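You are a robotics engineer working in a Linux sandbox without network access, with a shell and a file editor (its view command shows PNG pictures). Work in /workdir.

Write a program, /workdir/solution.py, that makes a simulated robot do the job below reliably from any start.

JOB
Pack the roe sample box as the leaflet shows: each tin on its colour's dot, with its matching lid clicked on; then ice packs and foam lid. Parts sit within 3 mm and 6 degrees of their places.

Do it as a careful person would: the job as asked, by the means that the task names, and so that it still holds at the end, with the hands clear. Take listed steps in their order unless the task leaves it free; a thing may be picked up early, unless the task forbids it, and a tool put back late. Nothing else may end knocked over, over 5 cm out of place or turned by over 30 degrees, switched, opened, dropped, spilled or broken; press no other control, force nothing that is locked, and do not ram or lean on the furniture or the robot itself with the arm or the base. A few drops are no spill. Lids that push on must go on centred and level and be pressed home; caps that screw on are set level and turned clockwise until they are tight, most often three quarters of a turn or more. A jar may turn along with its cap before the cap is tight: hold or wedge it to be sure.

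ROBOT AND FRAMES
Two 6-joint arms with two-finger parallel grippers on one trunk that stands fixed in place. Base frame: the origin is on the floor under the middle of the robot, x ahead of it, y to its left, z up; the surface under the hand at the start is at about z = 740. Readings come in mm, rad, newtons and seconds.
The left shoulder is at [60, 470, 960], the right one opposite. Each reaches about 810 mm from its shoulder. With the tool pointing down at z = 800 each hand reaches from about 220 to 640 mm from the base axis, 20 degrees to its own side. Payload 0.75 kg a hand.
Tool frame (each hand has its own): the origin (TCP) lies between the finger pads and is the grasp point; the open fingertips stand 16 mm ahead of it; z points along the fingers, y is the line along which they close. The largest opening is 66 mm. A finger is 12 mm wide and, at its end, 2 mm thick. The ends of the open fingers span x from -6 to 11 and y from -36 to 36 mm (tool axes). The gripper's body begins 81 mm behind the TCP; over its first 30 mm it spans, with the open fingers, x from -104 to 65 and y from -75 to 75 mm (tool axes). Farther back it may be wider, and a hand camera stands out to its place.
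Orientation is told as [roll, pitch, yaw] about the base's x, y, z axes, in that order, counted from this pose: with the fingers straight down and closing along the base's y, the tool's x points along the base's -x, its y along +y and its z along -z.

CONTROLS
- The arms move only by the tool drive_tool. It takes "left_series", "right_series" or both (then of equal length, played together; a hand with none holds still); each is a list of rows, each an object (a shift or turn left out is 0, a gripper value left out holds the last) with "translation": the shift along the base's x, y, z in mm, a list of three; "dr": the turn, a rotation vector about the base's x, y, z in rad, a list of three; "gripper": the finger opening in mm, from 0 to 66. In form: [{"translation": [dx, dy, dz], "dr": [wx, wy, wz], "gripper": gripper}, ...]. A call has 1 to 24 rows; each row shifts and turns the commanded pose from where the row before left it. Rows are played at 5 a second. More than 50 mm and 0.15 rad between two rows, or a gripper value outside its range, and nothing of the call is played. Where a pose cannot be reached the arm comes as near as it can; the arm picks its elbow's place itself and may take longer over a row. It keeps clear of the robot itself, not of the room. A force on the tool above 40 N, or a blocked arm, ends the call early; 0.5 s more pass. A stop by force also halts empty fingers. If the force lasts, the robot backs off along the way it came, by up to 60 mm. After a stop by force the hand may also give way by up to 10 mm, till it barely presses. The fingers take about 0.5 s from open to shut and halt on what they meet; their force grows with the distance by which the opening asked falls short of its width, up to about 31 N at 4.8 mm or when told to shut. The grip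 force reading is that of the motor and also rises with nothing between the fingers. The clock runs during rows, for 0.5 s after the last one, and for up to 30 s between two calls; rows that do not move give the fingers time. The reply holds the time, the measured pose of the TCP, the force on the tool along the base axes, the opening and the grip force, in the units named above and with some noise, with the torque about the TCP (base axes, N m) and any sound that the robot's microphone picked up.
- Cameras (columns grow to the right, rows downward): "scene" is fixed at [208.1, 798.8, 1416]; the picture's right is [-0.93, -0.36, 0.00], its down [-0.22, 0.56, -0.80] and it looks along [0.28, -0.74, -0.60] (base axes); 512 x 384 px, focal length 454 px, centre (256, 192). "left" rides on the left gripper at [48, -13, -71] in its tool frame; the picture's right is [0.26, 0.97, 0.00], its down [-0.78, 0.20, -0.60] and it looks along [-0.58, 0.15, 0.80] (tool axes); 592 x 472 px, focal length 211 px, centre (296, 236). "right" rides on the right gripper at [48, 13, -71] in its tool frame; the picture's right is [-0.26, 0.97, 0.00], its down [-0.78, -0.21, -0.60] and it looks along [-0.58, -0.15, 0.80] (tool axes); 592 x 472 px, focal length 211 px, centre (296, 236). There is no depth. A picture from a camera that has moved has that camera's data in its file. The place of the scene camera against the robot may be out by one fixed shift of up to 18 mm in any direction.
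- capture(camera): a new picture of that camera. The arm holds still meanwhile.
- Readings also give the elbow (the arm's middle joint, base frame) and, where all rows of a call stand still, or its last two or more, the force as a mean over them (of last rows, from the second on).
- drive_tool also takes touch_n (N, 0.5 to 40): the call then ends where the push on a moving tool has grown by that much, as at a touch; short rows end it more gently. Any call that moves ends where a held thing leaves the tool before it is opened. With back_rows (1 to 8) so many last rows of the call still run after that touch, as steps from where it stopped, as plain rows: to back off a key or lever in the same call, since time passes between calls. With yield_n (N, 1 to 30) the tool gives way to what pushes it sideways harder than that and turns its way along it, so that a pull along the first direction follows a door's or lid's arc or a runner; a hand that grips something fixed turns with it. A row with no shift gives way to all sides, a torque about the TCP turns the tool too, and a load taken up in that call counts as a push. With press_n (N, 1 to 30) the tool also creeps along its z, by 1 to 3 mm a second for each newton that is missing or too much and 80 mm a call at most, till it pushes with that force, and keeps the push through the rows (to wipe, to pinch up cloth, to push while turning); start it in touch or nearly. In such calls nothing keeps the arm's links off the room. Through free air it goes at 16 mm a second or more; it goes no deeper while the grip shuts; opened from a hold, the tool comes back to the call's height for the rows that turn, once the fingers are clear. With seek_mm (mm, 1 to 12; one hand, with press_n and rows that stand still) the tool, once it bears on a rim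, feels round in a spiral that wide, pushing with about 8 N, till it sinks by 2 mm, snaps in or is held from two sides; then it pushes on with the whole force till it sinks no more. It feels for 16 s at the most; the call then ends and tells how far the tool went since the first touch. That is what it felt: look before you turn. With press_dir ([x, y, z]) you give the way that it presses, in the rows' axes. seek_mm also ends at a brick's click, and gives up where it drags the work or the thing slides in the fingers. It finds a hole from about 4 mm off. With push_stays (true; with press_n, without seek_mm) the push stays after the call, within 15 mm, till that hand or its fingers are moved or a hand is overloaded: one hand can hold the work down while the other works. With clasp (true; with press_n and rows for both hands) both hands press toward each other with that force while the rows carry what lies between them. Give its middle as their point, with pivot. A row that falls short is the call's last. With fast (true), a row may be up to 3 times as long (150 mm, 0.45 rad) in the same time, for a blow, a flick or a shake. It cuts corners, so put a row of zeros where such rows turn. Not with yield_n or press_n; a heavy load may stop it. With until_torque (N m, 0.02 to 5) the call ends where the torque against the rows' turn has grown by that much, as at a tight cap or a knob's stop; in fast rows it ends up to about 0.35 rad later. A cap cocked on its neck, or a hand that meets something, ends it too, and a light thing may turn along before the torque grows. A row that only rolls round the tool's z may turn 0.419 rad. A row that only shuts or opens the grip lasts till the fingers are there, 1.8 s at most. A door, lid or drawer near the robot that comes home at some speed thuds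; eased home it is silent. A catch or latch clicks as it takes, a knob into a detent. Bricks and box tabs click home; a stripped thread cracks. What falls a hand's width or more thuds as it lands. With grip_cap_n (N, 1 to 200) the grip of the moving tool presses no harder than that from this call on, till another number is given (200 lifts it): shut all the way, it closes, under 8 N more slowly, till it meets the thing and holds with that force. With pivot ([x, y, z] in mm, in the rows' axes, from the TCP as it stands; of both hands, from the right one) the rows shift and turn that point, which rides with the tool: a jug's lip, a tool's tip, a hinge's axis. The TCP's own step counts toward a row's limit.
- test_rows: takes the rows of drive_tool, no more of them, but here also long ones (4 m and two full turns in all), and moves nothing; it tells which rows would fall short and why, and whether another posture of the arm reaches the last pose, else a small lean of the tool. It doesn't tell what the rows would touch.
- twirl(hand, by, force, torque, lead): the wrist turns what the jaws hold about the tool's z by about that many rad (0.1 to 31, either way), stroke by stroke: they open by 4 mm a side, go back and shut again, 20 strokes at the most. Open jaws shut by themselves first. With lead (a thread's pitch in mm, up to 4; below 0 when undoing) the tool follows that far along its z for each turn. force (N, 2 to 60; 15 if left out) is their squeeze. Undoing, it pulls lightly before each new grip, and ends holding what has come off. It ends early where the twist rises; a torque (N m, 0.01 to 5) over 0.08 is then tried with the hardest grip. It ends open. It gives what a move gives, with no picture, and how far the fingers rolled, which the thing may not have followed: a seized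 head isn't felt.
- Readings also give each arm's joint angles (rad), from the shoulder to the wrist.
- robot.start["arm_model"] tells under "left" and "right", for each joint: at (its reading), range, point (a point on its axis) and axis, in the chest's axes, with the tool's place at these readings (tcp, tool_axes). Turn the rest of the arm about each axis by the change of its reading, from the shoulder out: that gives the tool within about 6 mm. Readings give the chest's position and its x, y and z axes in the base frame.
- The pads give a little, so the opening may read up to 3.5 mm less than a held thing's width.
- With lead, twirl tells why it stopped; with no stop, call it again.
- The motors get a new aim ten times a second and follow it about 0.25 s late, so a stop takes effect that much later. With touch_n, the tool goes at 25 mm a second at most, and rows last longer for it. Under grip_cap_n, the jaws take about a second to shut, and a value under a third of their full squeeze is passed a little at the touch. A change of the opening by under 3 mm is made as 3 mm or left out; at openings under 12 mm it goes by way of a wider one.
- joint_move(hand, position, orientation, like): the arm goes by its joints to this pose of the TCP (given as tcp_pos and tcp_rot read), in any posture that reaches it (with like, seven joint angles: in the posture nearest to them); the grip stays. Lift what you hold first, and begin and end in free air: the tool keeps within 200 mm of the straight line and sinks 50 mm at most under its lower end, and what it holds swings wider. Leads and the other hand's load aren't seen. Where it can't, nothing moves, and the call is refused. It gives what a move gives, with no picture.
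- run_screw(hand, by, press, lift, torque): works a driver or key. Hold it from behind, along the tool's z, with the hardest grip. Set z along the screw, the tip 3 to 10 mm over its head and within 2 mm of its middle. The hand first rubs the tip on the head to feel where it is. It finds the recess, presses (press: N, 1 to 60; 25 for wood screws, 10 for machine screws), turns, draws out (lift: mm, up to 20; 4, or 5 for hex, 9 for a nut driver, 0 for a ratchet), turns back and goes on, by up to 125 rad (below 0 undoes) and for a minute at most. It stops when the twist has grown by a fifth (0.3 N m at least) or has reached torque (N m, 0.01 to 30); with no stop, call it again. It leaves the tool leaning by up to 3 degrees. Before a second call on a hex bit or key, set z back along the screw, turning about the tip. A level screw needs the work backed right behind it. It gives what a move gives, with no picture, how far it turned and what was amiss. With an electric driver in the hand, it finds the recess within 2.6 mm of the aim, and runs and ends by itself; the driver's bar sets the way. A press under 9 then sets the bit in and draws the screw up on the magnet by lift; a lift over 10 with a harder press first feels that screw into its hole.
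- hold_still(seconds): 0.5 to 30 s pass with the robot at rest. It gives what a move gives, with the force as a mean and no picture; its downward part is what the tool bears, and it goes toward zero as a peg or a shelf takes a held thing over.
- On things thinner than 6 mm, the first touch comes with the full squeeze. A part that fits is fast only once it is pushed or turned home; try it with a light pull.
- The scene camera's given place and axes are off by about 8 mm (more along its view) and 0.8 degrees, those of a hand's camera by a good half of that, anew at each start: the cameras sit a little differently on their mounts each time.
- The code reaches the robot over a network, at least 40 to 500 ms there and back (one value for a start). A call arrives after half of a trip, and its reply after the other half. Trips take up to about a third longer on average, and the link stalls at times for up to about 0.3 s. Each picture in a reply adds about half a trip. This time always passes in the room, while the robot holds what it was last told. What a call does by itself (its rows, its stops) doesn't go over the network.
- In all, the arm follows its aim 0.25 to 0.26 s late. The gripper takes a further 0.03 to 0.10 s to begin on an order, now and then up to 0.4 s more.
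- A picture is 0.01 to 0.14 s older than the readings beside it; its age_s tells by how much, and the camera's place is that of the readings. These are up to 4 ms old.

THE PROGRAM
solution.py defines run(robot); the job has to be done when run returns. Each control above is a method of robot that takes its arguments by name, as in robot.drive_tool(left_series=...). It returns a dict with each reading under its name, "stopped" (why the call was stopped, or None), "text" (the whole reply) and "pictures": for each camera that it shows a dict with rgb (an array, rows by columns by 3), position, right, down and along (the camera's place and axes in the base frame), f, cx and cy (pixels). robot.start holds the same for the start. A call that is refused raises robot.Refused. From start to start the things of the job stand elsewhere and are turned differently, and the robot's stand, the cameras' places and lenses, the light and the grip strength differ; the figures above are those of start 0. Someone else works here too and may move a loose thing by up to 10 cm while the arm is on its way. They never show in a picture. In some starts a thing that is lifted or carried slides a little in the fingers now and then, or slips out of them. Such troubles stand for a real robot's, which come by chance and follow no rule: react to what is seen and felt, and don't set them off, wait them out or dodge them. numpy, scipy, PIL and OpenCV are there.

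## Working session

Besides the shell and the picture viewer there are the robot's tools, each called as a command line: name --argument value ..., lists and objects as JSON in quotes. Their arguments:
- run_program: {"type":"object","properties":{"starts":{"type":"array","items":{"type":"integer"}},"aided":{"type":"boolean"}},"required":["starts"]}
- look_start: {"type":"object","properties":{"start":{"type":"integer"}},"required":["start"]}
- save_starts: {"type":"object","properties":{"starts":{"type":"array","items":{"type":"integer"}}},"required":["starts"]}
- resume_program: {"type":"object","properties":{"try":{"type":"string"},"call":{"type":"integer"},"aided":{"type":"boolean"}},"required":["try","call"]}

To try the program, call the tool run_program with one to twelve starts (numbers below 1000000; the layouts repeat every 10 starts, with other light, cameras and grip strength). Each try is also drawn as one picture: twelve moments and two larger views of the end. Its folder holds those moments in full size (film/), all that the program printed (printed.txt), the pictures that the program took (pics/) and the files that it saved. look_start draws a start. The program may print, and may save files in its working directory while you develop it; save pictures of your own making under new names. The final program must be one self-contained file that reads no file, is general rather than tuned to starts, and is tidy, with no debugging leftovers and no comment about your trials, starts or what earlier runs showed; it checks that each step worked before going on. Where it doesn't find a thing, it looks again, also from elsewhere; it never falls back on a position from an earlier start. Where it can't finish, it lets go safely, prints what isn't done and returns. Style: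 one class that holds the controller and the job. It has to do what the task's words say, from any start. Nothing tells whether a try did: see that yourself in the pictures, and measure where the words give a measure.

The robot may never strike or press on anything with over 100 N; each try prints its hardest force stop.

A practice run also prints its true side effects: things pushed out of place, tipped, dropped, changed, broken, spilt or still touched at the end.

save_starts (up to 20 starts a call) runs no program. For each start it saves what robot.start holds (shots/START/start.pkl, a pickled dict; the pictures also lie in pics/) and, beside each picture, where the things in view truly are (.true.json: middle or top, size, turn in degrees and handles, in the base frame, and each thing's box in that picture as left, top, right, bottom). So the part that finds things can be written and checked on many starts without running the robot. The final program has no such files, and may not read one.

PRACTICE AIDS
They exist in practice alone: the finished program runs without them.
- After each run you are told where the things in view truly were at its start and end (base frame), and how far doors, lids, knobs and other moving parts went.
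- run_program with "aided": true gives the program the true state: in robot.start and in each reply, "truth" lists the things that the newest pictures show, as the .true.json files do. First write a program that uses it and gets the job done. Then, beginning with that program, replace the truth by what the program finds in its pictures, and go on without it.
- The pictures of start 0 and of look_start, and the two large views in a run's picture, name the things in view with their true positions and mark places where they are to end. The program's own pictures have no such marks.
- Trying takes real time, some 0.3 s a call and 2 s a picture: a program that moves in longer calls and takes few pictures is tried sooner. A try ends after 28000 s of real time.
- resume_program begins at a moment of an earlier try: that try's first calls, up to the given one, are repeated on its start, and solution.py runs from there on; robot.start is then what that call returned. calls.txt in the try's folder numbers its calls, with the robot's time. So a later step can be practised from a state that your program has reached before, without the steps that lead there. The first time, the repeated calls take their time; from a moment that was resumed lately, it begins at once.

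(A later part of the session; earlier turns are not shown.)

```bash
cd /workdir && ls && wc -l src/*.py && cat src/a_head.py src/a_init.py
```

```text
base.py
build.py
dev.py
e1.py
e2.py
e3.py
e4.py
f1.py
f2.py
f3.py
f4.py
f5.py
f6.py
f7.py
f8.py
f9.py
geo.py
mont.py
off.py
pics
rec.py
runs
s1.py
s2.py
shots
solution.py
src
start0
t1.py
t2.py
t3.py
t4.py
truth.py
v
x1.py
x2.py
x3.py
  121 src/a_head.py
   20 src/a_init.py
  371 src/b_see.py
  116 src/b_things.py
  125 src/c_move.py
  142 src/d_plan.py
   59 src/e_survey.py
  954 total
"""Pack the roe sample box: tins, their lids, the ice packs, the foam lid.

Lengths are in mm, angles in rad. A pose is a 4 x 4 matrix. A thing's own frame
stands in the middle of its underside, with x along its length.
"""
from collections import Counter
from types import SimpleNamespace as Record

import cv2
import numpy as np
from scipy.spatial.transform import Rotation

HANDS = ("left", "right")
UPPER_ARM, FOREARM, HAND_LENGTH = np.array([60.0, 0.0, 300.0]), 300.0, 199.7
TOOL_DOWN = np.diag([-1.0, 1.0, -1.0, 1.0])
FLANGE = np.array([[0.0, 0.0, 1.0], [0.0, 1.0, 0.0], [-1.0, 0.0, 0.0]])
TIP = 16.0                      # the fingertips stand this far ahead of the TCP
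WIDE = 66.0                     # largest opening
SLACK = np.array([2.0, 10.0, 4.5, 1.5, 3.0, 2.0]) * 1e-3    # by which friction keeps each joint behind its aim
STIFFNESS = np.array([43.0, 265.0, 227.0, 11.0, 37.0, 10.0])  # of the joints, N m per rad
JOINT_LOW, JOINT_HIGH = np.array([[-2.0, -1.0, 0.5, -1.9, 0.22, -2.7], [2.0, 1.18, 2.85, 1.9, 2.05, 2.7]])
PLINTH_FRONT, PLINTH_TOP = 180.0, 885.0     # the robot's own platform

# The table's level defines the height in the world frame; the arms are calibrated to it.
TABLE = 740.0
# Half length, half width and height.
SIZE = {"tin": (23.0, 23.0, 34.0), "lid": (26.5, 26.5, 12.0), "pack": (60.0, 10.0, 40.0),
        "cover": (163.0, 93.0, 22.0), "box": (163.0, 93.0, 62.0)}
ROUND, COLOURS = ("tin", "lid"), ("orange", "black", "yellow")
TIN_MOUTH = 21.5                # radius within a tin's rim
BOX_WALL, BOX_FLOOR, BOX_DECK, BOX_ROUNDING = 16.0, 14.0, 26.0, 6.0
POCKETS = [(x, y) for x in (-70.0, 0.0, 70.0) for y in (-35.0, 35.0)]
POCKET_RADIUS, DOT_RADIUS = 23.7, 15.7
SLOTS, SLOT_SIZE = (-122.0, 122.0), (10.8, 60.8)
HANDLE = (40.0, 10.0, 44.0)     # of the foam lid ("cover")
PLUG = 10.0                     # of the foam lid, below its plate
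# Height of the fingertips on a thing, its width there, and the opening to take it with.
GRASP = {"tin": (22.0, 46.0, WIDE), "lid": (5.0, 53.0, WIDE), "pack": (31.0, 20.0, 44.0), "cover": (30.0, 20.0, 50.0)}
CLEAR = TABLE + 92.0            # what is moved about stays above this level
RELAY_COST = 12.0               # of setting a thing down for a new grip, against the costs of poses
LEAFLET_SLOPE, LEAFLET_HEIGHT = 2.5, 260.0

# Grid of the views from above.
CELL, GRID_X, GRID_Y = 2.5, (170.0, 900.0), (-900.0, 700.0)


def turn(axis, angle):
    return Rotation.from_rotvec(np.eye(3)["xyz".index(axis)] * angle).as_matrix()


def pose(position=(0, 0, 0), rotation=np.eye(3)):
    matrix = np.eye(4)
    matrix[:3, :3], matrix[:3, 3] = rotation, position
    return matrix


def inverse(matrix):
    return pose(-matrix[:3, :3].T @ matrix[:3, 3], matrix[:3, :3].T)


def carry(matrix, points):
    return np.asarray(points, float) @ matrix[:3, :3].T + matrix[:3, 3]


def nudge(matrix, step):
    """The pose shifted by step[:3] and turned about its own origin by step[3:] (world axes)."""
    return pose(matrix[:3, 3] + step[:3], Rotation.from_rotvec(step[3:]).as_matrix() @ matrix[:3, :3])


def between(start, end):
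    """The step that nudges start to end."""
    return np.r_[end[:3, 3] - start[:3, 3], Rotation.from_matrix(end[:3, :3] @ start[:3, :3].T).as_rotvec()]


def heading(matrix):
    return np.arctan2(matrix[1, 0], matrix[0, 0])


def lean(matrix):
    return np.arccos(np.clip(matrix[2, 2], -1, 1))


def distance(one, other):
    return np.linalg.norm(one[:2, 3] - other[:2, 3])


def upright(matrix, height):
    return pose([*matrix[:2, 3], height], turn("z", heading(matrix)))


def raised(matrix, height):
    return pose([0, 0, height]) @ matrix


def pointing(tip, bearing, tilt, side=0.0):
    """The tool with its fingertips at a point, leaning from straight down toward a bearing."""
    axes = turn("z", bearing) @ turn("x", side) @ turn("y", -tilt) @ TOOL_DOWN[:3, :3]
    return pose(np.asarray(tip, float) - TIP * axes[:, 2], axes)


def wrap(angle, period=2 * np.pi):
    return (angle + period / 2) % period - period / 2


def ring(x, y, z, radius, count=48):
    """Points on a level circle, each with its tangent (six columns)."""
    a = np.arange(count) * 2 * np.pi / count
    return np.c_[x + radius * np.cos(a), y + radius * np.sin(a), z + 0 * a, -np.sin(a), np.cos(a), 0 * a]


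def line(start, end, count, inset=0.0):
    """Points on a straight edge, each with its tangent (six columns)."""
    start, end = np.array(start, float), np.array(end, float)
    length = np.linalg.norm(end - start)
    along = np.linspace(inset, length - inset, count)[:, None] / length
    return np.c_[start + along * (end - start), np.tile((end - start) / length, (count, 1))]


def corners(a, b, z):
    return np.array([[a, b, z], [-a, b, z], [-a, -b, z], [a, -b, z]], float)


class Packer:
    """The controller and the job."""

    def __init__(self, robot):
        self.robot, start = robot, robot.start
        self.shoulder = {hand: np.add(start["chest position"], start["arm_model"][hand]["point"][1]) for hand in HANDS}
        self.read, self.opening = {}, {}
        self.keep_readings(start)
        self.given_mount = {hand: inverse(self.read[hand]) @ self.camera_pose(start["pictures"][hand]) for hand in HANDS}
        self.mount = dict(self.given_mount)
        self.balance = {hand: np.ones(3, np.float32) for hand in HANDS}
        self.slack = {hand: np.zeros(6) for hand in HANDS}
        x, y = np.meshgrid(np.arange(*GRID_X, CELL), np.arange(*GRID_Y, CELL), indexing="ij")
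        self.grid = np.dstack([x, y, 0 * x])
        self.bare, self.pale, self.leaflet = np.zeros(x.shape, bool), np.zeros(x.shape, bool), 0 * x
        self.things, self.steps, self.held = [], [], None
        self.parked = set()
        self.start_calibration()
```

```bash
cd /workdir && cat src/b_see.py
```

```text
    # ------------------------------------------------------------------ the arms' geometry

    def links(self, hand, joints):
        """Origin and axes of each link, from the trunk to the tool."""
        point, axes = self.shoulder[hand], np.eye(3)
        frames = [(point, axes)]
        for k, (axis, angle) in enumerate(zip("zyyxyx", joints - np.array([0, 0, np.pi / 2, 0, 0, 0]))):
            if k == 2:
                point = point + axes @ UPPER_ARM
            elif k == 3:
                point = point + FOREARM * axes[:, 0]
            axes = axes @ turn(axis, angle)
            frames.append((point, axes))
        return frames

    def forward(self, hand, joints):
        point, axes = self.links(hand, joints)[-1]
        return pose(point + HAND_LENGTH * axes[:, 0], axes @ FLANGE)

    def joints_for(self, hand, tool):
        """Joint angles, elbow up, for one tool pose or a stack of them."""
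        wrist = tool[..., :3, 3] - HAND_LENGTH * tool[..., :3, 2] - self.shoulder[hand]
        upper, kink = np.linalg.norm(UPPER_ARM), np.arctan2(UPPER_ARM[0], UPPER_ARM[2])
        waist = np.arctan2(wrist[..., 1], wrist[..., 0])
        bend = np.arccos(np.clip(((wrist ** 2).sum(-1) - upper ** 2 - FOREARM ** 2) / (2 * upper * FOREARM), -1, 1))
        lift = (np.arctan2(np.hypot(wrist[..., 0], wrist[..., 1]), wrist[..., 2])
                - np.arctan2(FOREARM * np.sin(bend), upper + FOREARM * np.cos(bend)))
        forearm = Rotation.from_euler("ZY", np.stack([waist, lift + bend - np.pi / 2], -1)).as_matrix()
        m = np.swapaxes(forearm, -1, -2) @ tool[..., :3, :3] @ FLANGE.T
        return np.stack([waist, lift - kink, bend + kink, np.arctan2(m[..., 1, 0], -m[..., 2, 0]),
                         np.arccos(np.clip(m[..., 0, 0], -1, 1)), np.arctan2(m[..., 0, 1], m[..., 0, 2])], -1)

    # ------------------------------------------------------------------ calibration
    # One Kalman filter holds, for each arm, small errors of its links and joints and a local
    # remainder, and also a shift of the box. They explain how the truth differs from the readings.

    def start_calibration(self):
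        links = np.tile([3.0, 3.0, 3.0, 0.008, 0.008, 0.008], 7)
        joints = np.outer([0.02, 0.02, 0.025, 0.04, 0.04, 0.04], [1.0, 0.15, 0.15]).ravel()
        self.remainder = np.array([0.7, 0.7, 0.7, 0.002, 0.002, 0.002])
        arm = np.r_[links, joints, self.remainder]
        self.part = {hand: slice(k * len(arm), (k + 1) * len(arm)) for k, hand in enumerate(HANDS)}
        self.spread = np.diag(np.r_[arm, arm, 40.0, 40.0, 0.2] ** 2)
        self.errors = np.zeros(len(self.spread))
        self.last_sight = {}

    def sensitivity(self, hand, read, point):
        """How each error of the arm shifts and turns what rides on the tool, at a point."""
        joints = self.joints_for(hand, read)
        frames = self.links(hand, joints)

        def free(origin, axes):
            return np.block([[axes, np.cross(axes.T, point - origin).T], [np.zeros((3, 3)), axes]])

        columns = [free(*frame) for frame in frames]
        for frame, axis, angle in zip(frames[1:], (5, 4, 4, 3, 4, 3), joints):
            columns.append(np.outer(free(*frame)[:, axis], [1, np.sin(angle), np.cos(angle)]))
        return np.hstack(columns + [free(read[:3, 3], np.eye(3))])

    def true_pose(self, hand, read):
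        return nudge(read, self.sensitivity(hand, read, read[:3, 3]) @ self.errors[self.part[hand]])

    def read_pose(self, hand, true):
        read = true
        for _ in range(4):
            read = nudge(read, between(self.true_pose(hand, read), true))
        return read

    def tool(self, hand):
        return self.true_pose(hand, self.read[hand])

    def box_pose(self):
        return nudge(self.box_found, np.r_[self.errors[-3:-1], 0, 0, 0, self.errors[-1]])

    def aim_view(self, view):
        """Give a picture its camera's true pose. The local remainder fades as the hand moves on."""
        if view.hand in self.last_sight:
            step = between(self.last_sight[view.hand], view.read)
            keep = np.exp(-(np.linalg.norm(step[:3]) + 200 * np.linalg.norm(step[3:])) / 150)
            local = np.arange(self.part[view.hand].stop - 6, self.part[view.hand].stop)
            self.errors[local] *= keep
            self.spread[local] *= keep
            self.spread[:, local] *= keep
            self.spread[local, local] += (1 - keep ** 2) * self.remainder ** 2
        self.last_sight[view.hand] = view.read
        view.camera = self.true_pose(view.hand, view.read) @ self.mount[view.hand]

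    def sight(self, view, kind, guess, reaches, start=None, hidden=None):
        """Fit the box, or a thing that stands level, allowing for the doubt about the camera's pose."""
        effect = np.zeros((6, len(self.errors)))
        effect[:, self.part[view.hand]] = -self.sensitivity(view.hand, view.read, guess[:3, 3])
        if kind == "box":
            effect[[0, 1, 5], [-3, -2, -1]] = 1
            own = np.array([0.1, 0.1, 0.1, 0.0007, 0.0007, 0.0007])
        else:
            own = np.array([30, 30, 0.6, 0.006, 0.006, 0.3])
        prior = effect @ self.spread @ effect.T + np.diag(own ** 2)
        fit = self.fit(view, kind, guess, prior, reaches, start, hidden)
        fit.effect = effect
        return fit

    def learn(self, view, fit):
        """Take a good fit into the calibration; gives the thing's pose under the new one."""
        seen = inverse(view.camera) @ fit.pose
        gain = self.spread @ fit.effect.T @ np.linalg.inv(fit.prior)
        self.errors += gain @ fit.step
        self.spread -= gain @ (fit.prior - fit.spread) @ gain.T
        view.camera = self.true_pose(view.hand, view.read) @ self.mount[view.hand]
        return view.camera @ seen

    # ------------------------------------------------------------------ pictures

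    def make_view(self, hand, picture):
        given = self.camera_pose(picture)
        self.read[hand] = given @ inverse(self.given_mount[hand])
        return Record(hand=hand, rgb=picture["rgb"].astype(np.float32) * self.balance[hand], read=self.read[hand],
                      opening=self.opening[hand], f=picture["f"], camera=given,
                      centre=np.array([picture["cx"], picture["cy"]]) - 0.5)

    @staticmethod
    def camera_pose(picture):
        axes = np.array([picture["right"], picture["down"], picture["along"]]).T
        return pose(picture["position"], Rotation.from_matrix(axes).as_matrix())

    @staticmethod
    def project(view, points):
        seen = carry(inverse(view.camera), points)
        return seen[..., :2] / np.maximum(seen[..., 2:], 1.0) * view.f + view.centre

    @staticmethod
    def sample(image, pixels, outside=0):
        pixels = np.clip(pixels, -9, 9999).astype(np.float32).reshape(len(pixels), -1, 2)
        return cv2.remap(image, pixels, None, cv2.INTER_LINEAR, borderMode=cv2.BORDER_CONSTANT, borderValue=outside)

    def from_above(self, view, mask, height, outside=0):
        """A mask of the picture, laid on the grid at a height."""
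        return self.sample(mask.astype(np.float32), self.project(view, self.grid + [0, 0, height]), outside)

    @staticmethod
    def colours(view):
        """Masks of the table, of blue plastic and of white foam."""
        red, green, blue = cv2.split(cv2.GaussianBlur(view.rgb, (0, 0), 0.7) + 4)
        blues = (blue > 1.27 * green) & (blue > 1.5 * red)
        table = (red < 0.8 * green) & (blue > 0.82 * green) & ~blues
        level = (cv2.blur(green * table, (121, 121)) + 1) / (cv2.blur(table.astype(np.float32), (121, 121)) + 0.011)
        pale = (np.minimum(red, blue) > 0.82 * green) & (green > 0.82 * red) & (green > 1.1 * level)
        return table & (green > 0.42 * level), blues, pale

    def colour_of(self, view, kind, place, hidden):
        """The colour of a tin's roe, of a lid or of a dot."""
        height, radius = (0, 10) if kind == "dot" else (SIZE[kind][2], 16)
        points = np.vstack([ring(0, 0, height, share * radius, 24)[:, :3] for share in (0.3, 0.6, 0.8, 1.0)])
        pixels = self.project(view, carry(place, points))
        shown = self.sample(hidden, pixels, 1)[:, 0] == 0
        if shown.sum() < 20:
            return None
        red, green, blue = np.median(self.sample(view.rgb, pixels[shown])[:, 0], 0) + 4
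        if red - blue < 0.22 * red:
            return "black"
        return "orange" if green - blue < (0.43 if kind == "tin" else 0.62) * (red - blue) else "yellow"

    def cover_up(self, view, solids=(), margin=3):
        """Mask of what the fingers and some solids, given as (kind, pose), hide in a picture."""
        mask = np.zeros(view.rgb.shape[:2], np.uint8)
        tool = view.camera @ inverse(self.mount[view.hand])
        for side in (-1, 1):
            top, tip, end, inner = self.project(view, carry(tool, self.finger(side, view.opening)))
            far = [a + 2000 * (b - a) / np.linalg.norm(b - a) for a, b in ((end, inner), (tip, top))]
            cv2.fillPoly(mask, [np.array([tip, end] + far).round().astype(np.int32)], 1)
        for kind, place in solids:
            a, b, height = SIZE[kind]
            foot = ring(0, 0, 0, a, 24)[:, :3] if kind in ROUND else corners(a, b, 0)
            seen = carry(inverse(view.camera) @ place, np.vstack([foot, foot + [0, 0, height]]))
            front, behind = seen[seen[:, 2] >= 5], seen[seen[:, 2] < 5]
            if len(front):
                share = (front[:, None, 2:] - 5) / (front[:, None, 2:] - behind[None, :, 2:])
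                cuts = (front[:, None] + share * (behind[None] - front[:, None])).reshape(-1, 3)
                seen = np.vstack([front, cuts])
                pixels = seen[:, :2] / seen[:, 2:] * view.f + view.centre
                cv2.fillConvexPoly(mask, cv2.convexHull(pixels.round().astype(np.int32)), 1)
        return cv2.dilate(mask, np.ones((2 * margin + 1,) * 2, np.uint8))

    # ------------------------------------------------------------------ outlines and their fit

    @staticmethod
    def finger(side, opening):
        """Four points on a finger's outline: outer edge, both ends of the tip, inner edge."""
        points = np.array([[13.3, 18.6, -24.0], [4.8, 2.46, 16.0], [-4.8, 0.07, 15.75], [-22.5, 4.87, -34.0]])
        return (points + [0, opening / 2, 0]) * [1, side, 1]

    def outline(self, kind, eye, fine):
        """The edges of a thing that show from a point, in its own frame: its contour, or its sharpest ones."""
        if kind == "fingers":
            edges = []
            for side in (-1, 1):
                top, tip, end, inner = self.finger(side, WIDE)
                mine = [line(top, tip, 20, 3), line(tip - [0, 2.32 * side, 0], end, 8, 2), line(end, inner, 20, 3)]
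                edges.append(np.vstack(mine) * [1, 1, 1, side, side, side])
            return np.vstack(edges)
        a, b, height = SIZE[kind]
        if kind in ROUND:
            top, foot = ring(0, 0, height, a - 0.2, 72), ring(0, 0, 1.5 if kind == "tin" else 0.3, a - 0.1, 72)
            facing = (top[:, :2] * (eye[:2] - top[:, :2])).sum(1) > 0
            edges = [ring(0, 0, height, TIN_MOUTH, 72) if kind == "tin" and fine else top[~facing], foot[facing]]
            distance = np.hypot(*eye[:2])
            for side in (-1, 1) if distance > 1.3 * a else ():
                angle = np.arctan2(eye[1], eye[0]) + side * np.arccos(a / distance)
                x, y = a * np.cos(angle), a * np.sin(angle)
                edges.append(line((x, y, 0), (x, y, height), int(height / 4), 2) * [1, 1, 1, 1, 1, side])
            return np.vstack(edges)
        if kind == "pack":
            return self.block_outline(a, b, 0, height, eye, 2)
        if kind == "cover":
            return self.block_outline(a, b, 10, height, eye, 22)
        return self.box_outline(eye)

    @staticmethod
    def block_outline(a, b, low, high, eye, inset):
        top, foot = corners(a, b, high), corners(a, b, low)
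        facing = [eye[1] > b, eye[0] < -a, eye[1] < -b, eye[0] > a]
        edges = []
        for k in range(4):
            level = foot if facing[k] else top
            edges.append(line(level[k], level[(k + 1) % 4], 14 if k % 2 else 30, inset))
            if facing[k] != facing[k - 1] and inset < 5:
                edges.append(line(foot[k], top[k], 12, inset) * [1, 1, 1, 1, 1, -1 if facing[k] else 1])
        return np.vstack(edges)

    def box_outline(self, eye):
        a, b, height = SIZE["box"]

        def through(edges, level):
            share = (level - edges[:, 2:3]) / (eye[2] - edges[:, 2:3])
            return edges[:, :2] + share * (eye[:2] - edges[:, :2])

        inside = []
        for x, y in POCKETS:
            dot = ring(x, y, BOX_FLOOR + 0.7, DOT_RADIUS, 36)
            inside.append(dot[np.hypot(*(through(dot, BOX_DECK) - [x, y]).T) < POCKET_RADIUS - 2])
            inside.append(ring(x, y, BOX_DECK, POCKET_RADIUS))
        for x in SLOTS:
            rim = corners(*SLOT_SIZE, BOX_DECK) + [x, 0, 0]
            inside += [line(rim[k - 1], rim[k], 6 if k % 2 else 24, 3) for k in range(4)]
        inside = np.vstack(inside)
        inside = inside[(abs(through(inside, height)) < [a - BOX_WALL - 2, b - BOX_WALL - 2]).all(1)]
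        edges = [inside]
        for axes, half, other in [(turn("z", k * np.pi / 2), *((b, a) if k % 2 else (a, b))) for k in range(4)]:
            for outward, middle in ((1, half - BOX_ROUNDING), (-1, half - BOX_WALL + BOX_ROUNDING)):
                across, above = outward * (eye @ axes[:, 0] - middle), eye[2] - height + BOX_ROUNDING
                if across < -5:
                    slant = BOX_ROUNDING / np.hypot(across, above)
                    x, z = middle + outward * above * slant, height - BOX_ROUNDING - across * slant
                    edges.append(line(axes @ (x, -other, z), axes @ (x, other, z), int(other / (3 if outward > 0 else 6)), 28))
        return np.vstack(edges)

    def find_edges(self, image, pixels, normals, reach):
        """Offset and strength of the best edge across each point. In a mask, only edges that rise outward."""
        offsets = np.arange(-reach - 1, reach + 1.01, 0.5)
        profile = self.sample(image, pixels[:, None] + offsets[:, None] * normals[:, None])
        slope = profile[:, 2:] - profile[:, :-2]
        if slope.ndim == 3:
            slope = np.linalg.norm(slope, axis=2)
        offsets, inner = offsets[2:-2], slope[:, 1:-1]
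        peaks = (inner >= slope[:, :-2]) & (inner > slope[:, 2:])
        best = np.argmax(np.sqrt(np.maximum(inner, 0)) * peaks * np.exp(-0.5 * (offsets / reach) ** 2), 1)
        rows = np.arange(len(pixels))
        before, peak, after = (slope[rows, best + k] for k in range(3))
        shift = np.clip(0.5 * (before - after) / np.minimum(before - 2 * peak + after, -1e-6), -1, 1)
        return offsets[best] + 0.5 * shift, peak * peaks[rows, best]

    def fit(self, view, kind, guess, prior, reaches, start=None, hidden=None):
        """Fit a thing's outline to a picture's edges, from coarse to fine.

        The search begins at start, or at the guess; prior is the covariance of the step from the guess.
        Wide searches go by view.backdrop where there is one: a mask that is low on the thing.
        """
        hidden = self.cover_up(view) if hidden is None else hidden
        backdrop = getattr(view, "backdrop", None) if kind != "box" else None
        weight = np.linalg.inv(prior)
        step = between(guess, guess if start is None else start)
        result = Record(prior=prior, spread=prior, share=0.0, count=0, shown=0.0)
        for reach in reaches:
            place = nudge(guess, step)
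            coarse = backdrop is not None and reach > 2
            edges = self.outline(kind, carry(inverse(place), view.camera[:3, 3]), not coarse)
            points = carry(place, edges[:, :3])
            pixels = self.project(view, points)
            along = self.project(view, points + 0.1 * edges[:, 3:] @ place[:3, :3].T) - pixels
            normals = np.c_[-along[:, 1], along[:, 0]] / (np.linalg.norm(along, axis=1, keepdims=True) + 1e-9)
            shown = ((pixels > reach + 2) & (pixels < np.array(hidden.shape[::-1]) - reach - 3)).all(1)
            shown &= (self.sample(hidden, pixels, 1)[:, 0] == 0) & (carry(inverse(view.camera), points)[:, 2] > 15)
            if shown.sum() < 12:
                result.share, result.count = 0.0, 0
                break
            points, pixels, normals = points[shown], pixels[shown], normals[shown]
            offsets, strength = self.find_edges(backdrop if coarse else view.rgb, pixels, normals, reach)
            strong = strength > 8
            slopes = np.stack([((self.project(view, points + move) - pixels) * normals).sum(1) / size
                               for move, size in [(0.01 * e, 0.01) for e in np.eye(3)]
                               + [(1e-4 * np.cross(e, points - place[:3, 3]), 1e-4) for e in np.eye(3)]], 1)
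            change, noise = np.zeros(6), max(0.6, 0.35 * reach)
            for scale in (reach, reach / 2, reach / 4, reach / 4, reach / 6, reach / 6):
                trust = strong / (1 + ((offsets - slopes @ change) / max(scale, 0.4)) ** 2) ** 2 / noise ** 2
                spread = np.linalg.inv(slopes.T * trust @ slopes + weight)
                change = spread @ (slopes.T * trust @ offsets - weight @ step)
            step = step + change
            good = strong & (abs(offsets - slopes @ change) < 0.6)
            result.spread, result.share, result.count, result.shown = spread, good.mean(), good.sum(), shown.mean()
            result.pixels, result.good = pixels, good
        result.step, result.pose, result.surprise = step, nudge(guess, step), np.sqrt(step @ weight @ step)
        return result

    # ------------------------------------------------------------------ finding things

    def calibrate_camera(self, hand, views):
        """White balance, and the camera's true place on the hand, by the open fingers' outline."""
        pixels = np.vstack([view.rgb[::4, ::4].reshape(-1, 3) for view in views])
        pixels = pixels[pixels.max(1) < 250]
        white = np.median(pixels[pixels.min(1) > np.percentile(pixels.min(1), 96)], 0)
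        self.balance[hand] = (white.mean() / white).astype(np.float32)
        for view in views:
            view.rgb = view.rgb * self.balance[hand]
        stack = np.stack([view.rgb for view in views])
        bright = np.sort(stack.max(3), 0)[-2]
        blend = Record(**{**vars(views[0]), "camera": self.given_mount[hand], "rgb": stack.mean(0),
                          "backdrop": cv2.GaussianBlur(4 * np.clip(bright, 60, 100), (0, 0), 1.0)})
        about_camera = np.eye(6)
        about_camera[:3, 3:] = np.cross(np.eye(3), -blend.camera[:3, 3]).T
        prior = about_camera @ np.diag(np.r_[[8.0] * 3, [0.006] * 3] ** 2) @ about_camera.T
        fit = self.fit(blend, "fingers", np.eye(4), prior, (45, 30, 15, 8, 4, 2, 2), hidden=0 * bright.astype(np.uint8))
        self.mount[hand] = inverse(fit.pose) @ self.given_mount[hand]
        return fit.share > 0.6

    def disc(self, inner, outer):
        steps = np.arange(-int(outer / CELL) - 1, int(outer / CELL) + 2) * CELL
        radius = np.hypot(*np.meshgrid(steps, steps))
        kernel = ((radius >= inner) & (radius <= outer)).astype(np.float32)
        return kernel / kernel.sum()

    def spot_box(self, view):
        """The box's rough pose by its six dots, and how clearly they show (0 to 6)."""
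        high, low = view.rgb.max(2) + 4, view.rgb.min(2) + 4
        pale = (low > 0.72 * high) & (low > 0.4 * np.percentile(low, 98))
        shown = self.cover_up(view) == 0
        dotted = ~pale & shown & (view.rgb[..., 0] > 0.7 * view.rgb[..., 1])
        dots = (cv2.filter2D(self.from_above(view, dotted, TABLE + BOX_FLOOR), -1, self.disc(0, 13))
                * cv2.filter2D(self.from_above(view, pale, TABLE + BOX_FLOOR), -1, self.disc(21, 38)) ** 2)
        dots = cv2.GaussianBlur(dots, (0, 0), 1.0)
        best = (0.0, np.eye(4))
        for angle in np.radians(np.arange(-135, -44, 2)):
            shifts = (np.array(POCKETS) @ turn("z", angle)[:2, :2].T / CELL).round().astype(int)
            score = sum(np.roll(dots, tuple(-shift), (0, 1)) for shift in shifts)
            cell = np.unravel_index(score.argmax(), score.shape)
            if score[cell] > best[0]:
                best = (score[cell], pose(self.grid[cell] + [0, 0, TABLE], turn("z", angle)))
        return best

    def sight_box(self, view, start=None):
        """Calibrate the arm by the box, if enough of it shows."""
        hidden = self.cover_up(view, self.packed() + self.carried(view))
        fits = [self.sight(view, "box", self.box_pose(), reaches, start, hidden)
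                for reaches in ((10, 7, 4, 3, 2, 1.5), (4, 2, 1.5))]
        fit = max(fits, key=lambda one: one.count)
        if fit.count < 50 or fit.share < 0.5 or fit.surprise > 8:
            return False
        self.learn(view, fit)
        return True

    def loosen_box(self):
        """The box has some play between its stops: a touch may have shifted it."""
        self.spread[-3:, -3:] += np.diag([2.0, 2.0, 0.012]) ** 2
```

```bash
cd /workdir && cat src/b_things.py src/c_move.py
```

```text
    def sight_thing(self, view, kind, guess, hidden, search=6.0):
        """Fit a thing that stands on the table, within so many mm of a guess."""
        table, blue, pale = view.masks
        backdrop = ~blue if kind == "pack" else ~pale if kind == "cover" else table | blue | (hidden > 0)
        view.backdrop = cv2.GaussianBlur(255 * backdrop.astype(np.float32), (0, 0), 0.8)
        span = np.clip(search * view.f / np.linalg.norm(view.camera[:3, 3] - guess[:3, 3]), 4, 24)
        fit = self.sight(view, kind, guess, (round(span), round(span * 0.7), 3, 2, 1.5), hidden=hidden)
        view.backdrop = None
        fit.kind, fit.colour = kind, self.colour_of(view, kind, fit.pose, hidden) if kind in ROUND else None
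        fit.sound = fit.share > (0.55 if kind == "tin" else 0.68) and fit.shown > 0.4 and fit.surprise < 6
        return fit

    def spot_things(self, view, hidden):
        """The tins, lids and ice packs that stand on the table in a picture."""
        table, blue, _ = view.masks
        shown, eye = hidden == 0, view.camera[:3, 3]
        steep = np.linalg.norm(self.grid[..., :2] - eye[:2], axis=2) < 1.6 * (eye[2] - TABLE)
        solid, guesses = ~table & ~blue & shown, []
        for kind in ROUND:
            radius, _, height = SIZE[kind]
            foot = np.minimum(*(self.from_above(view, solid | ~shown, TABLE + z, 1) for z in (height / 2, height)))
            around = np.maximum(*(self.from_above(view, ~solid & shown, TABLE + z) for z in (0, height)))
            filled = cv2.filter2D(foot, -1, self.disc(0, radius - 1))
            score = filled + cv2.filter2D(around, -1, self.disc(radius + 1, radius + 7))
            top = cv2.filter2D(self.from_above(view, solid, TABLE + height), -1, self.disc(0, radius))
            score *= (filled > 0.8) & (top > 0.7) & steep
            for cell in np.argwhere((score > 1.3) & (score == cv2.dilate(score, np.ones((17, 17))))):
                guesses.append((kind, pose(self.grid[tuple(cell)] + [0, 0, TABLE])))
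        foot = (self.from_above(view, blue & shown, TABLE + SIZE["pack"][2])
                * self.from_above(view, blue | ~shown, TABLE + 10, 1) > 0.5) & steep
        count, labels = cv2.connectedComponents(cv2.morphologyEx(foot.astype(np.uint8), cv2.MORPH_CLOSE, np.ones((3, 3))))
        for label in range(1, count):
            middle, sides, angle = cv2.minAreaRect(self.grid[labels == label][:, :2].astype(np.float32))
            if 95 < max(sides) < 150 and 10 < min(sides) < 45:
                guesses.append(("pack", pose([*middle, TABLE], turn("z", np.radians(angle + 90 * (sides[1] > sides[0]))))))
        found = []
        for fit in sorted((self.sight_thing(view, *guess, hidden) for guess in guesses), key=lambda one: -one.share):
            if fit.sound and fit.shown > 0.6 and all(distance(fit.pose, other.pose) > 28 for other in found):
                found.append(fit)
        return found

    def take_stock(self, view):
        """Bring the list of things on the table up to date with a picture."""
        view.masks = table, _, pale = self.colours(view)
        hidden = self.cover_up(view, [("box", self.box_pose())] + self.carried(view))
        self.bare |= self.from_above(view, table & (hidden == 0), TABLE) > 0.5
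        self.pale |= self.from_above(view, pale & (hidden == 0), TABLE + SIZE["cover"][2]) > 0.5
        for thing in self.things:
            middle = ring(0, 0, SIZE[thing.kind][2] / 2, 8, 12)[:, :3]
            if (self.sample((table & (hidden == 0)).astype(np.float32), self.project(view, carry(thing.pose, middle))) > 0.5).all():
                thing.doubt += 1 / self.range_to(view, thing.pose) ** 2
        for fit in self.spot_things(view, hidden):
            known = [thing for thing in self.things if distance(thing.pose, fit.pose) < 42 and thing.kind != "cover"]
            if not known:
                known = [Record(votes=Counter(), weight=0.0, doubt=0.0)]
                self.things += known
            self.note(min(known, key=lambda one: len(known) > 1 and distance(one.pose, fit.pose)), view, fit)
        self.things = [thing for thing in self.things if thing.doubt < 0.3 * thing.weight]

    @staticmethod
    def range_to(view, place):
        return np.linalg.norm(view.camera[:3, 3] - place[:3, 3]) / 100

    def note(self, thing, view, fit):
        """Take a sighting into a thing's record: a near one counts for more, and so does a late one."""
        weight = (fit.share * fit.shown / self.range_to(view, fit.pose)) ** 2
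        thing.votes[fit.kind, fit.colour] += weight
        thing.kind, thing.colour = thing.votes.most_common(1)[0][0]
        if thing.kind == fit.kind and (weight > 0.6 * thing.weight or thing.votes[fit.kind, fit.colour] == weight):
            thing.pose, thing.weight = upright(fit.pose, TABLE), min(weight, 0.1)
        thing.doubt = 0.0

    def packed(self):
        """What is in the box, as a list of solids."""
        return [(step.kind, self.box_pose() @ step.found) for step in self.steps if step.found is not None]

    def carried(self, view):
        """What the hand holds in a picture, as a list of solids."""
        if self.held is None or self.held.hand != view.hand:
            return []
        return [(self.held.kind, view.camera @ inverse(self.mount[view.hand]) @ self.held.pose)]

    def spot_cover(self, views):
        """Find the foam lid as a pale oblong on the table, and the leaflet as what else is pale behind the box."""
        pale = self.pale & ~self.bare
        signs = pale - 1.5 * self.bare.astype(np.float32)
        steps = np.arange(-84, 85) * CELL
        best = (0.0, None)
        for angle in np.radians(np.arange(0, 180, 3)):
            along, across = abs(np.tensordot(turn("z", -angle)[:2, :2], np.meshgrid(steps, steps, indexing="ij"), 1))
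            outside = np.maximum(along - SIZE["cover"][0], across - SIZE["cover"][1])
            inner, border = (outside < -4).astype(np.float32), ((outside > 4) & (outside < 20)).astype(np.float32)
            score = cv2.filter2D(signs, -1, inner / inner.sum() - 0.5 * border / border.sum(), borderType=cv2.BORDER_CONSTANT)
            cell = np.unravel_index(score.argmax(), score.shape)
            if score[cell] > best[0]:
                best = (score[cell], pose(self.grid[cell] + [0, 0, TABLE], turn("z", angle)))
        self.things = [thing for thing in self.things if thing.kind != "cover"]
        if best[0] > 0.8:
            cover = Record(kind="cover", colour=None, pose=best[1], votes=Counter(), weight=0.01, doubt=0.0)
            self.things.append(cover)
            pale &= ~self.footprint("cover", cover.pose, 40)
            for view in views:
                fit = self.sight_thing(view, "cover", best[1], self.cover_up(view, [("box", self.box_pose())]), 15)
                if fit.sound and fit.shown > 0.6:
                    self.note(cover, view, fit)
        pale &= self.grid[..., 0] > self.box_pose()[0, 3] + SIZE["box"][1] + 30
        sheet = cv2.morphologyEx(pale.astype(np.uint8), cv2.MORPH_CLOSE, np.ones((9, 9)))
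        sheet = cv2.morphologyEx(sheet, cv2.MORPH_OPEN, np.ones((25, 25)))
        self.leaflet = np.minimum(LEAFLET_SLOPE * CELL * cv2.distanceTransform(sheet, cv2.DIST_L2, 3), LEAFLET_HEIGHT)

    def footprint(self, kind, place, margin=0.0):
        """The cells of the grid under a thing."""
        along, across = np.moveaxis(abs((self.grid - place[:3, 3]) @ place[:3, :2]), -1, 0)
        a, b, _ = SIZE[kind]
        return np.hypot(along, across) < a + margin if kind in ROUND else (along < a + margin) & (across < b + margin)

    # ------------------------------------------------------------------ moving

    def keep_readings(self, reply):
        self.reply = reply
        for hand in HANDS:
            turned = Rotation.from_euler("xyz", reply[hand + "_tcp_rot"]).as_matrix()
            self.read[hand] = pose(reply[hand + "_tcp_pos"], turned) @ TOOL_DOWN
            self.opening[hand] = reply[hand + "_opening"]

    def play(self, hand, rows, **options):
        """Play rows, in as many calls as they need. Gives the reason for a stop, or None."""
        for first in range(0, len(rows), 24):
            self.keep_readings(self.robot.drive_tool(**{hand + "_series": rows[first:first + 24]}, **options))
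            if self.reply["stopped"]:
                break
        return self.reply["stopped"]

    def follow(self, hand, path, rest=0, **options):
        """Lead the tool through true poses, taking up the slack of each joint that turns back."""
        before, taken = self.read[hand], self.slack[hand]
        joints, rows = self.joints_for(hand, before), []
        for goal in path:
            ahead = self.joints_for(hand, self.read_pose(hand, goal))
            self.slack[hand] = np.clip(self.slack[hand] + 3 * (ahead - joints), -SLACK, SLACK)
            aim = self.forward(hand, ahead + self.slack[hand] - taken)
            step = between(before, aim)
            count = int(max(np.linalg.norm(step[:3]) / 45, np.linalg.norm(step[3:]) / 0.14)) + 1
            rows += [{"translation": (step[:3] / count).tolist(), "dr": (step[3:] / count).tolist()}] * count
            joints, before = ahead, aim
        return self.play(hand, rows + [{}] * rest, **options)

    def straight(self, start, end, stride):
        step = between(start, end)
        count = int(max(np.linalg.norm(step[:3]), 300 * np.linalg.norm(step[3:])) / stride) + 1
        return [nudge(start, step * k / count) for k in range(1, count + 1)]

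    def swing(self, hand, start, end, stride=35):
        """A path round the shoulder's axis, on which the wrist doesn't wind up."""
        def polar(tool):
            x, y, _ = tool[:3, 3] - self.shoulder[hand]
            bearing = np.arctan2(y, x)
            twist = wrap(np.arctan2(-tool[0, 1], tool[1, 1]) - bearing)
            rest = Rotation.from_matrix(turn("z", -bearing - twist) @ tool[:3, :3] @ TOOL_DOWN[:3, :3]).as_rotvec()
            return np.r_[np.hypot(x, y), tool[2, 3], bearing, twist, rest]

        first, last = polar(start), polar(end)
        scale = np.r_[1, 1, max(first[0], last[0]), [280] * 4]
        path = []
        for radius, z, bearing, twist, *rest in np.linspace(first, last, int(np.linalg.norm((last - first) * scale) / stride) + 2)[1:]:
            x, y, _ = self.shoulder[hand] + radius * turn("z", bearing)[:, 0]
            path.append(pose([x, y, z], turn("z", bearing + twist) @ Rotation.from_rotvec(rest).as_matrix()) @ TOOL_DOWN)
        return path

    def glide(self, hand, goal, stride=12, **options):
        return self.follow(hand, self.straight(self.tool(hand), goal, stride), **options)

    def settle(self, hand, goal, across, height, angle=0.01, tries=4):
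        """Correct the tool's pose, by the readings, until it is within these bounds of the goal."""
        for attempt in range(tries + 1):
            miss = between(self.tool(hand), goal)
            if np.hypot(*miss[:2]) < across and abs(miss[2]) < height and np.linalg.norm(miss[3:]) < angle:
                return True
            if attempt == tries or self.glide(hand, goal, rest=1):
                return False

    def grip(self, hand, opening, **options):
        self.play(hand, [{"gripper": float(opening)}, {}], **options)

    def capture(self, hand):
        return self.make_view(hand, self.robot.capture(camera=hand)["pictures"][hand])

    def look(self, hand):
        view = self.capture(hand)
        self.aim_view(view)
        return view

    def creep(self, hand, shift, **options):
        """A short straight step. It has no turn in it, for the wrist follows small turns badly."""
        read = self.read[hand]
        change = self.joints_for(hand, pose(shift) @ read) - self.joints_for(hand, read)
        self.slack[hand] = np.clip(self.slack[hand] + change, -SLACK, SLACK)
        count = int(np.linalg.norm(shift) / 6) + 1
        return self.play(hand, [{"translation": (np.array(shift) / count).tolist()}] * count, **options)

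    def bearing(self, hand, point):
        return np.arctan2(*(point[:2] - self.shoulder[hand][:2])[::-1])

    def lowest(self, tool):
        """Height of the lowest point of the fingers and of what they hold."""
        points = np.array([[0.0, 0.0, TIP]])
        if self.held:
            points = np.vstack([points, carry(self.held.pose, corners(*SIZE[self.held.kind][:2], 0))])
        return carry(tool, points)[:, 2].min()

    def travel(self, hand, goal):
        """Go up, across and down to a pose, with the other arm out of the way."""
        for other in set(HANDS) - {hand} - self.parked:
            self.park(other)
        self.parked.discard(hand)
        self.cross(hand, goal)

    def cross(self, hand, goal):
        start = self.tool(hand)
        level = CLEAR + (SIZE["cover"][2] if any(kind == "cover" for kind, _ in self.packed()) else 0)
        first, last = (raised(tool, max(level - self.lowest(tool), 0)) for tool in (start, goal))
        if np.linalg.norm(between(start, goal) * [1, 1, 0, 100, 100, 100]) < 15:
            first = last = start if start[2, 3] > goal[2, 3] else goal
        rise = self.straight(start, first, 20)
        stop = self.follow(hand, rise + rise[-1:] + self.swing(hand, first, last), rest=1)
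        if not stop and last[2, 3] > goal[2, 3] + 1:
            stop = self.glide(hand, goal, rest=1, touch_n=25)
        if stop:
            raise RuntimeError(f"the {hand} arm was stopped: {stop}")

    def park(self, hand):
        self.cross(hand, pointing([*(self.shoulder[hand][:2] + [290, 0]), TABLE + 240], 0, 0))
        self.parked.add(hand)

    def push_direction(self, hand):
        """The way to shift the aim so that the soft arm pushes straight down, in mm for each newton."""
        tip = carry(self.read[hand], [0, 0, TIP])
        frames = self.links(hand, self.joints_for(hand, self.read[hand]))[1:]
        levers = np.array([np.cross(axes[:, k], tip - origin) for (origin, axes), k in zip(frames, (2, 1, 1, 0, 1, 0))])
        return -levers.T @ (levers[:, 2] / STIFFNESS) / 1000
```

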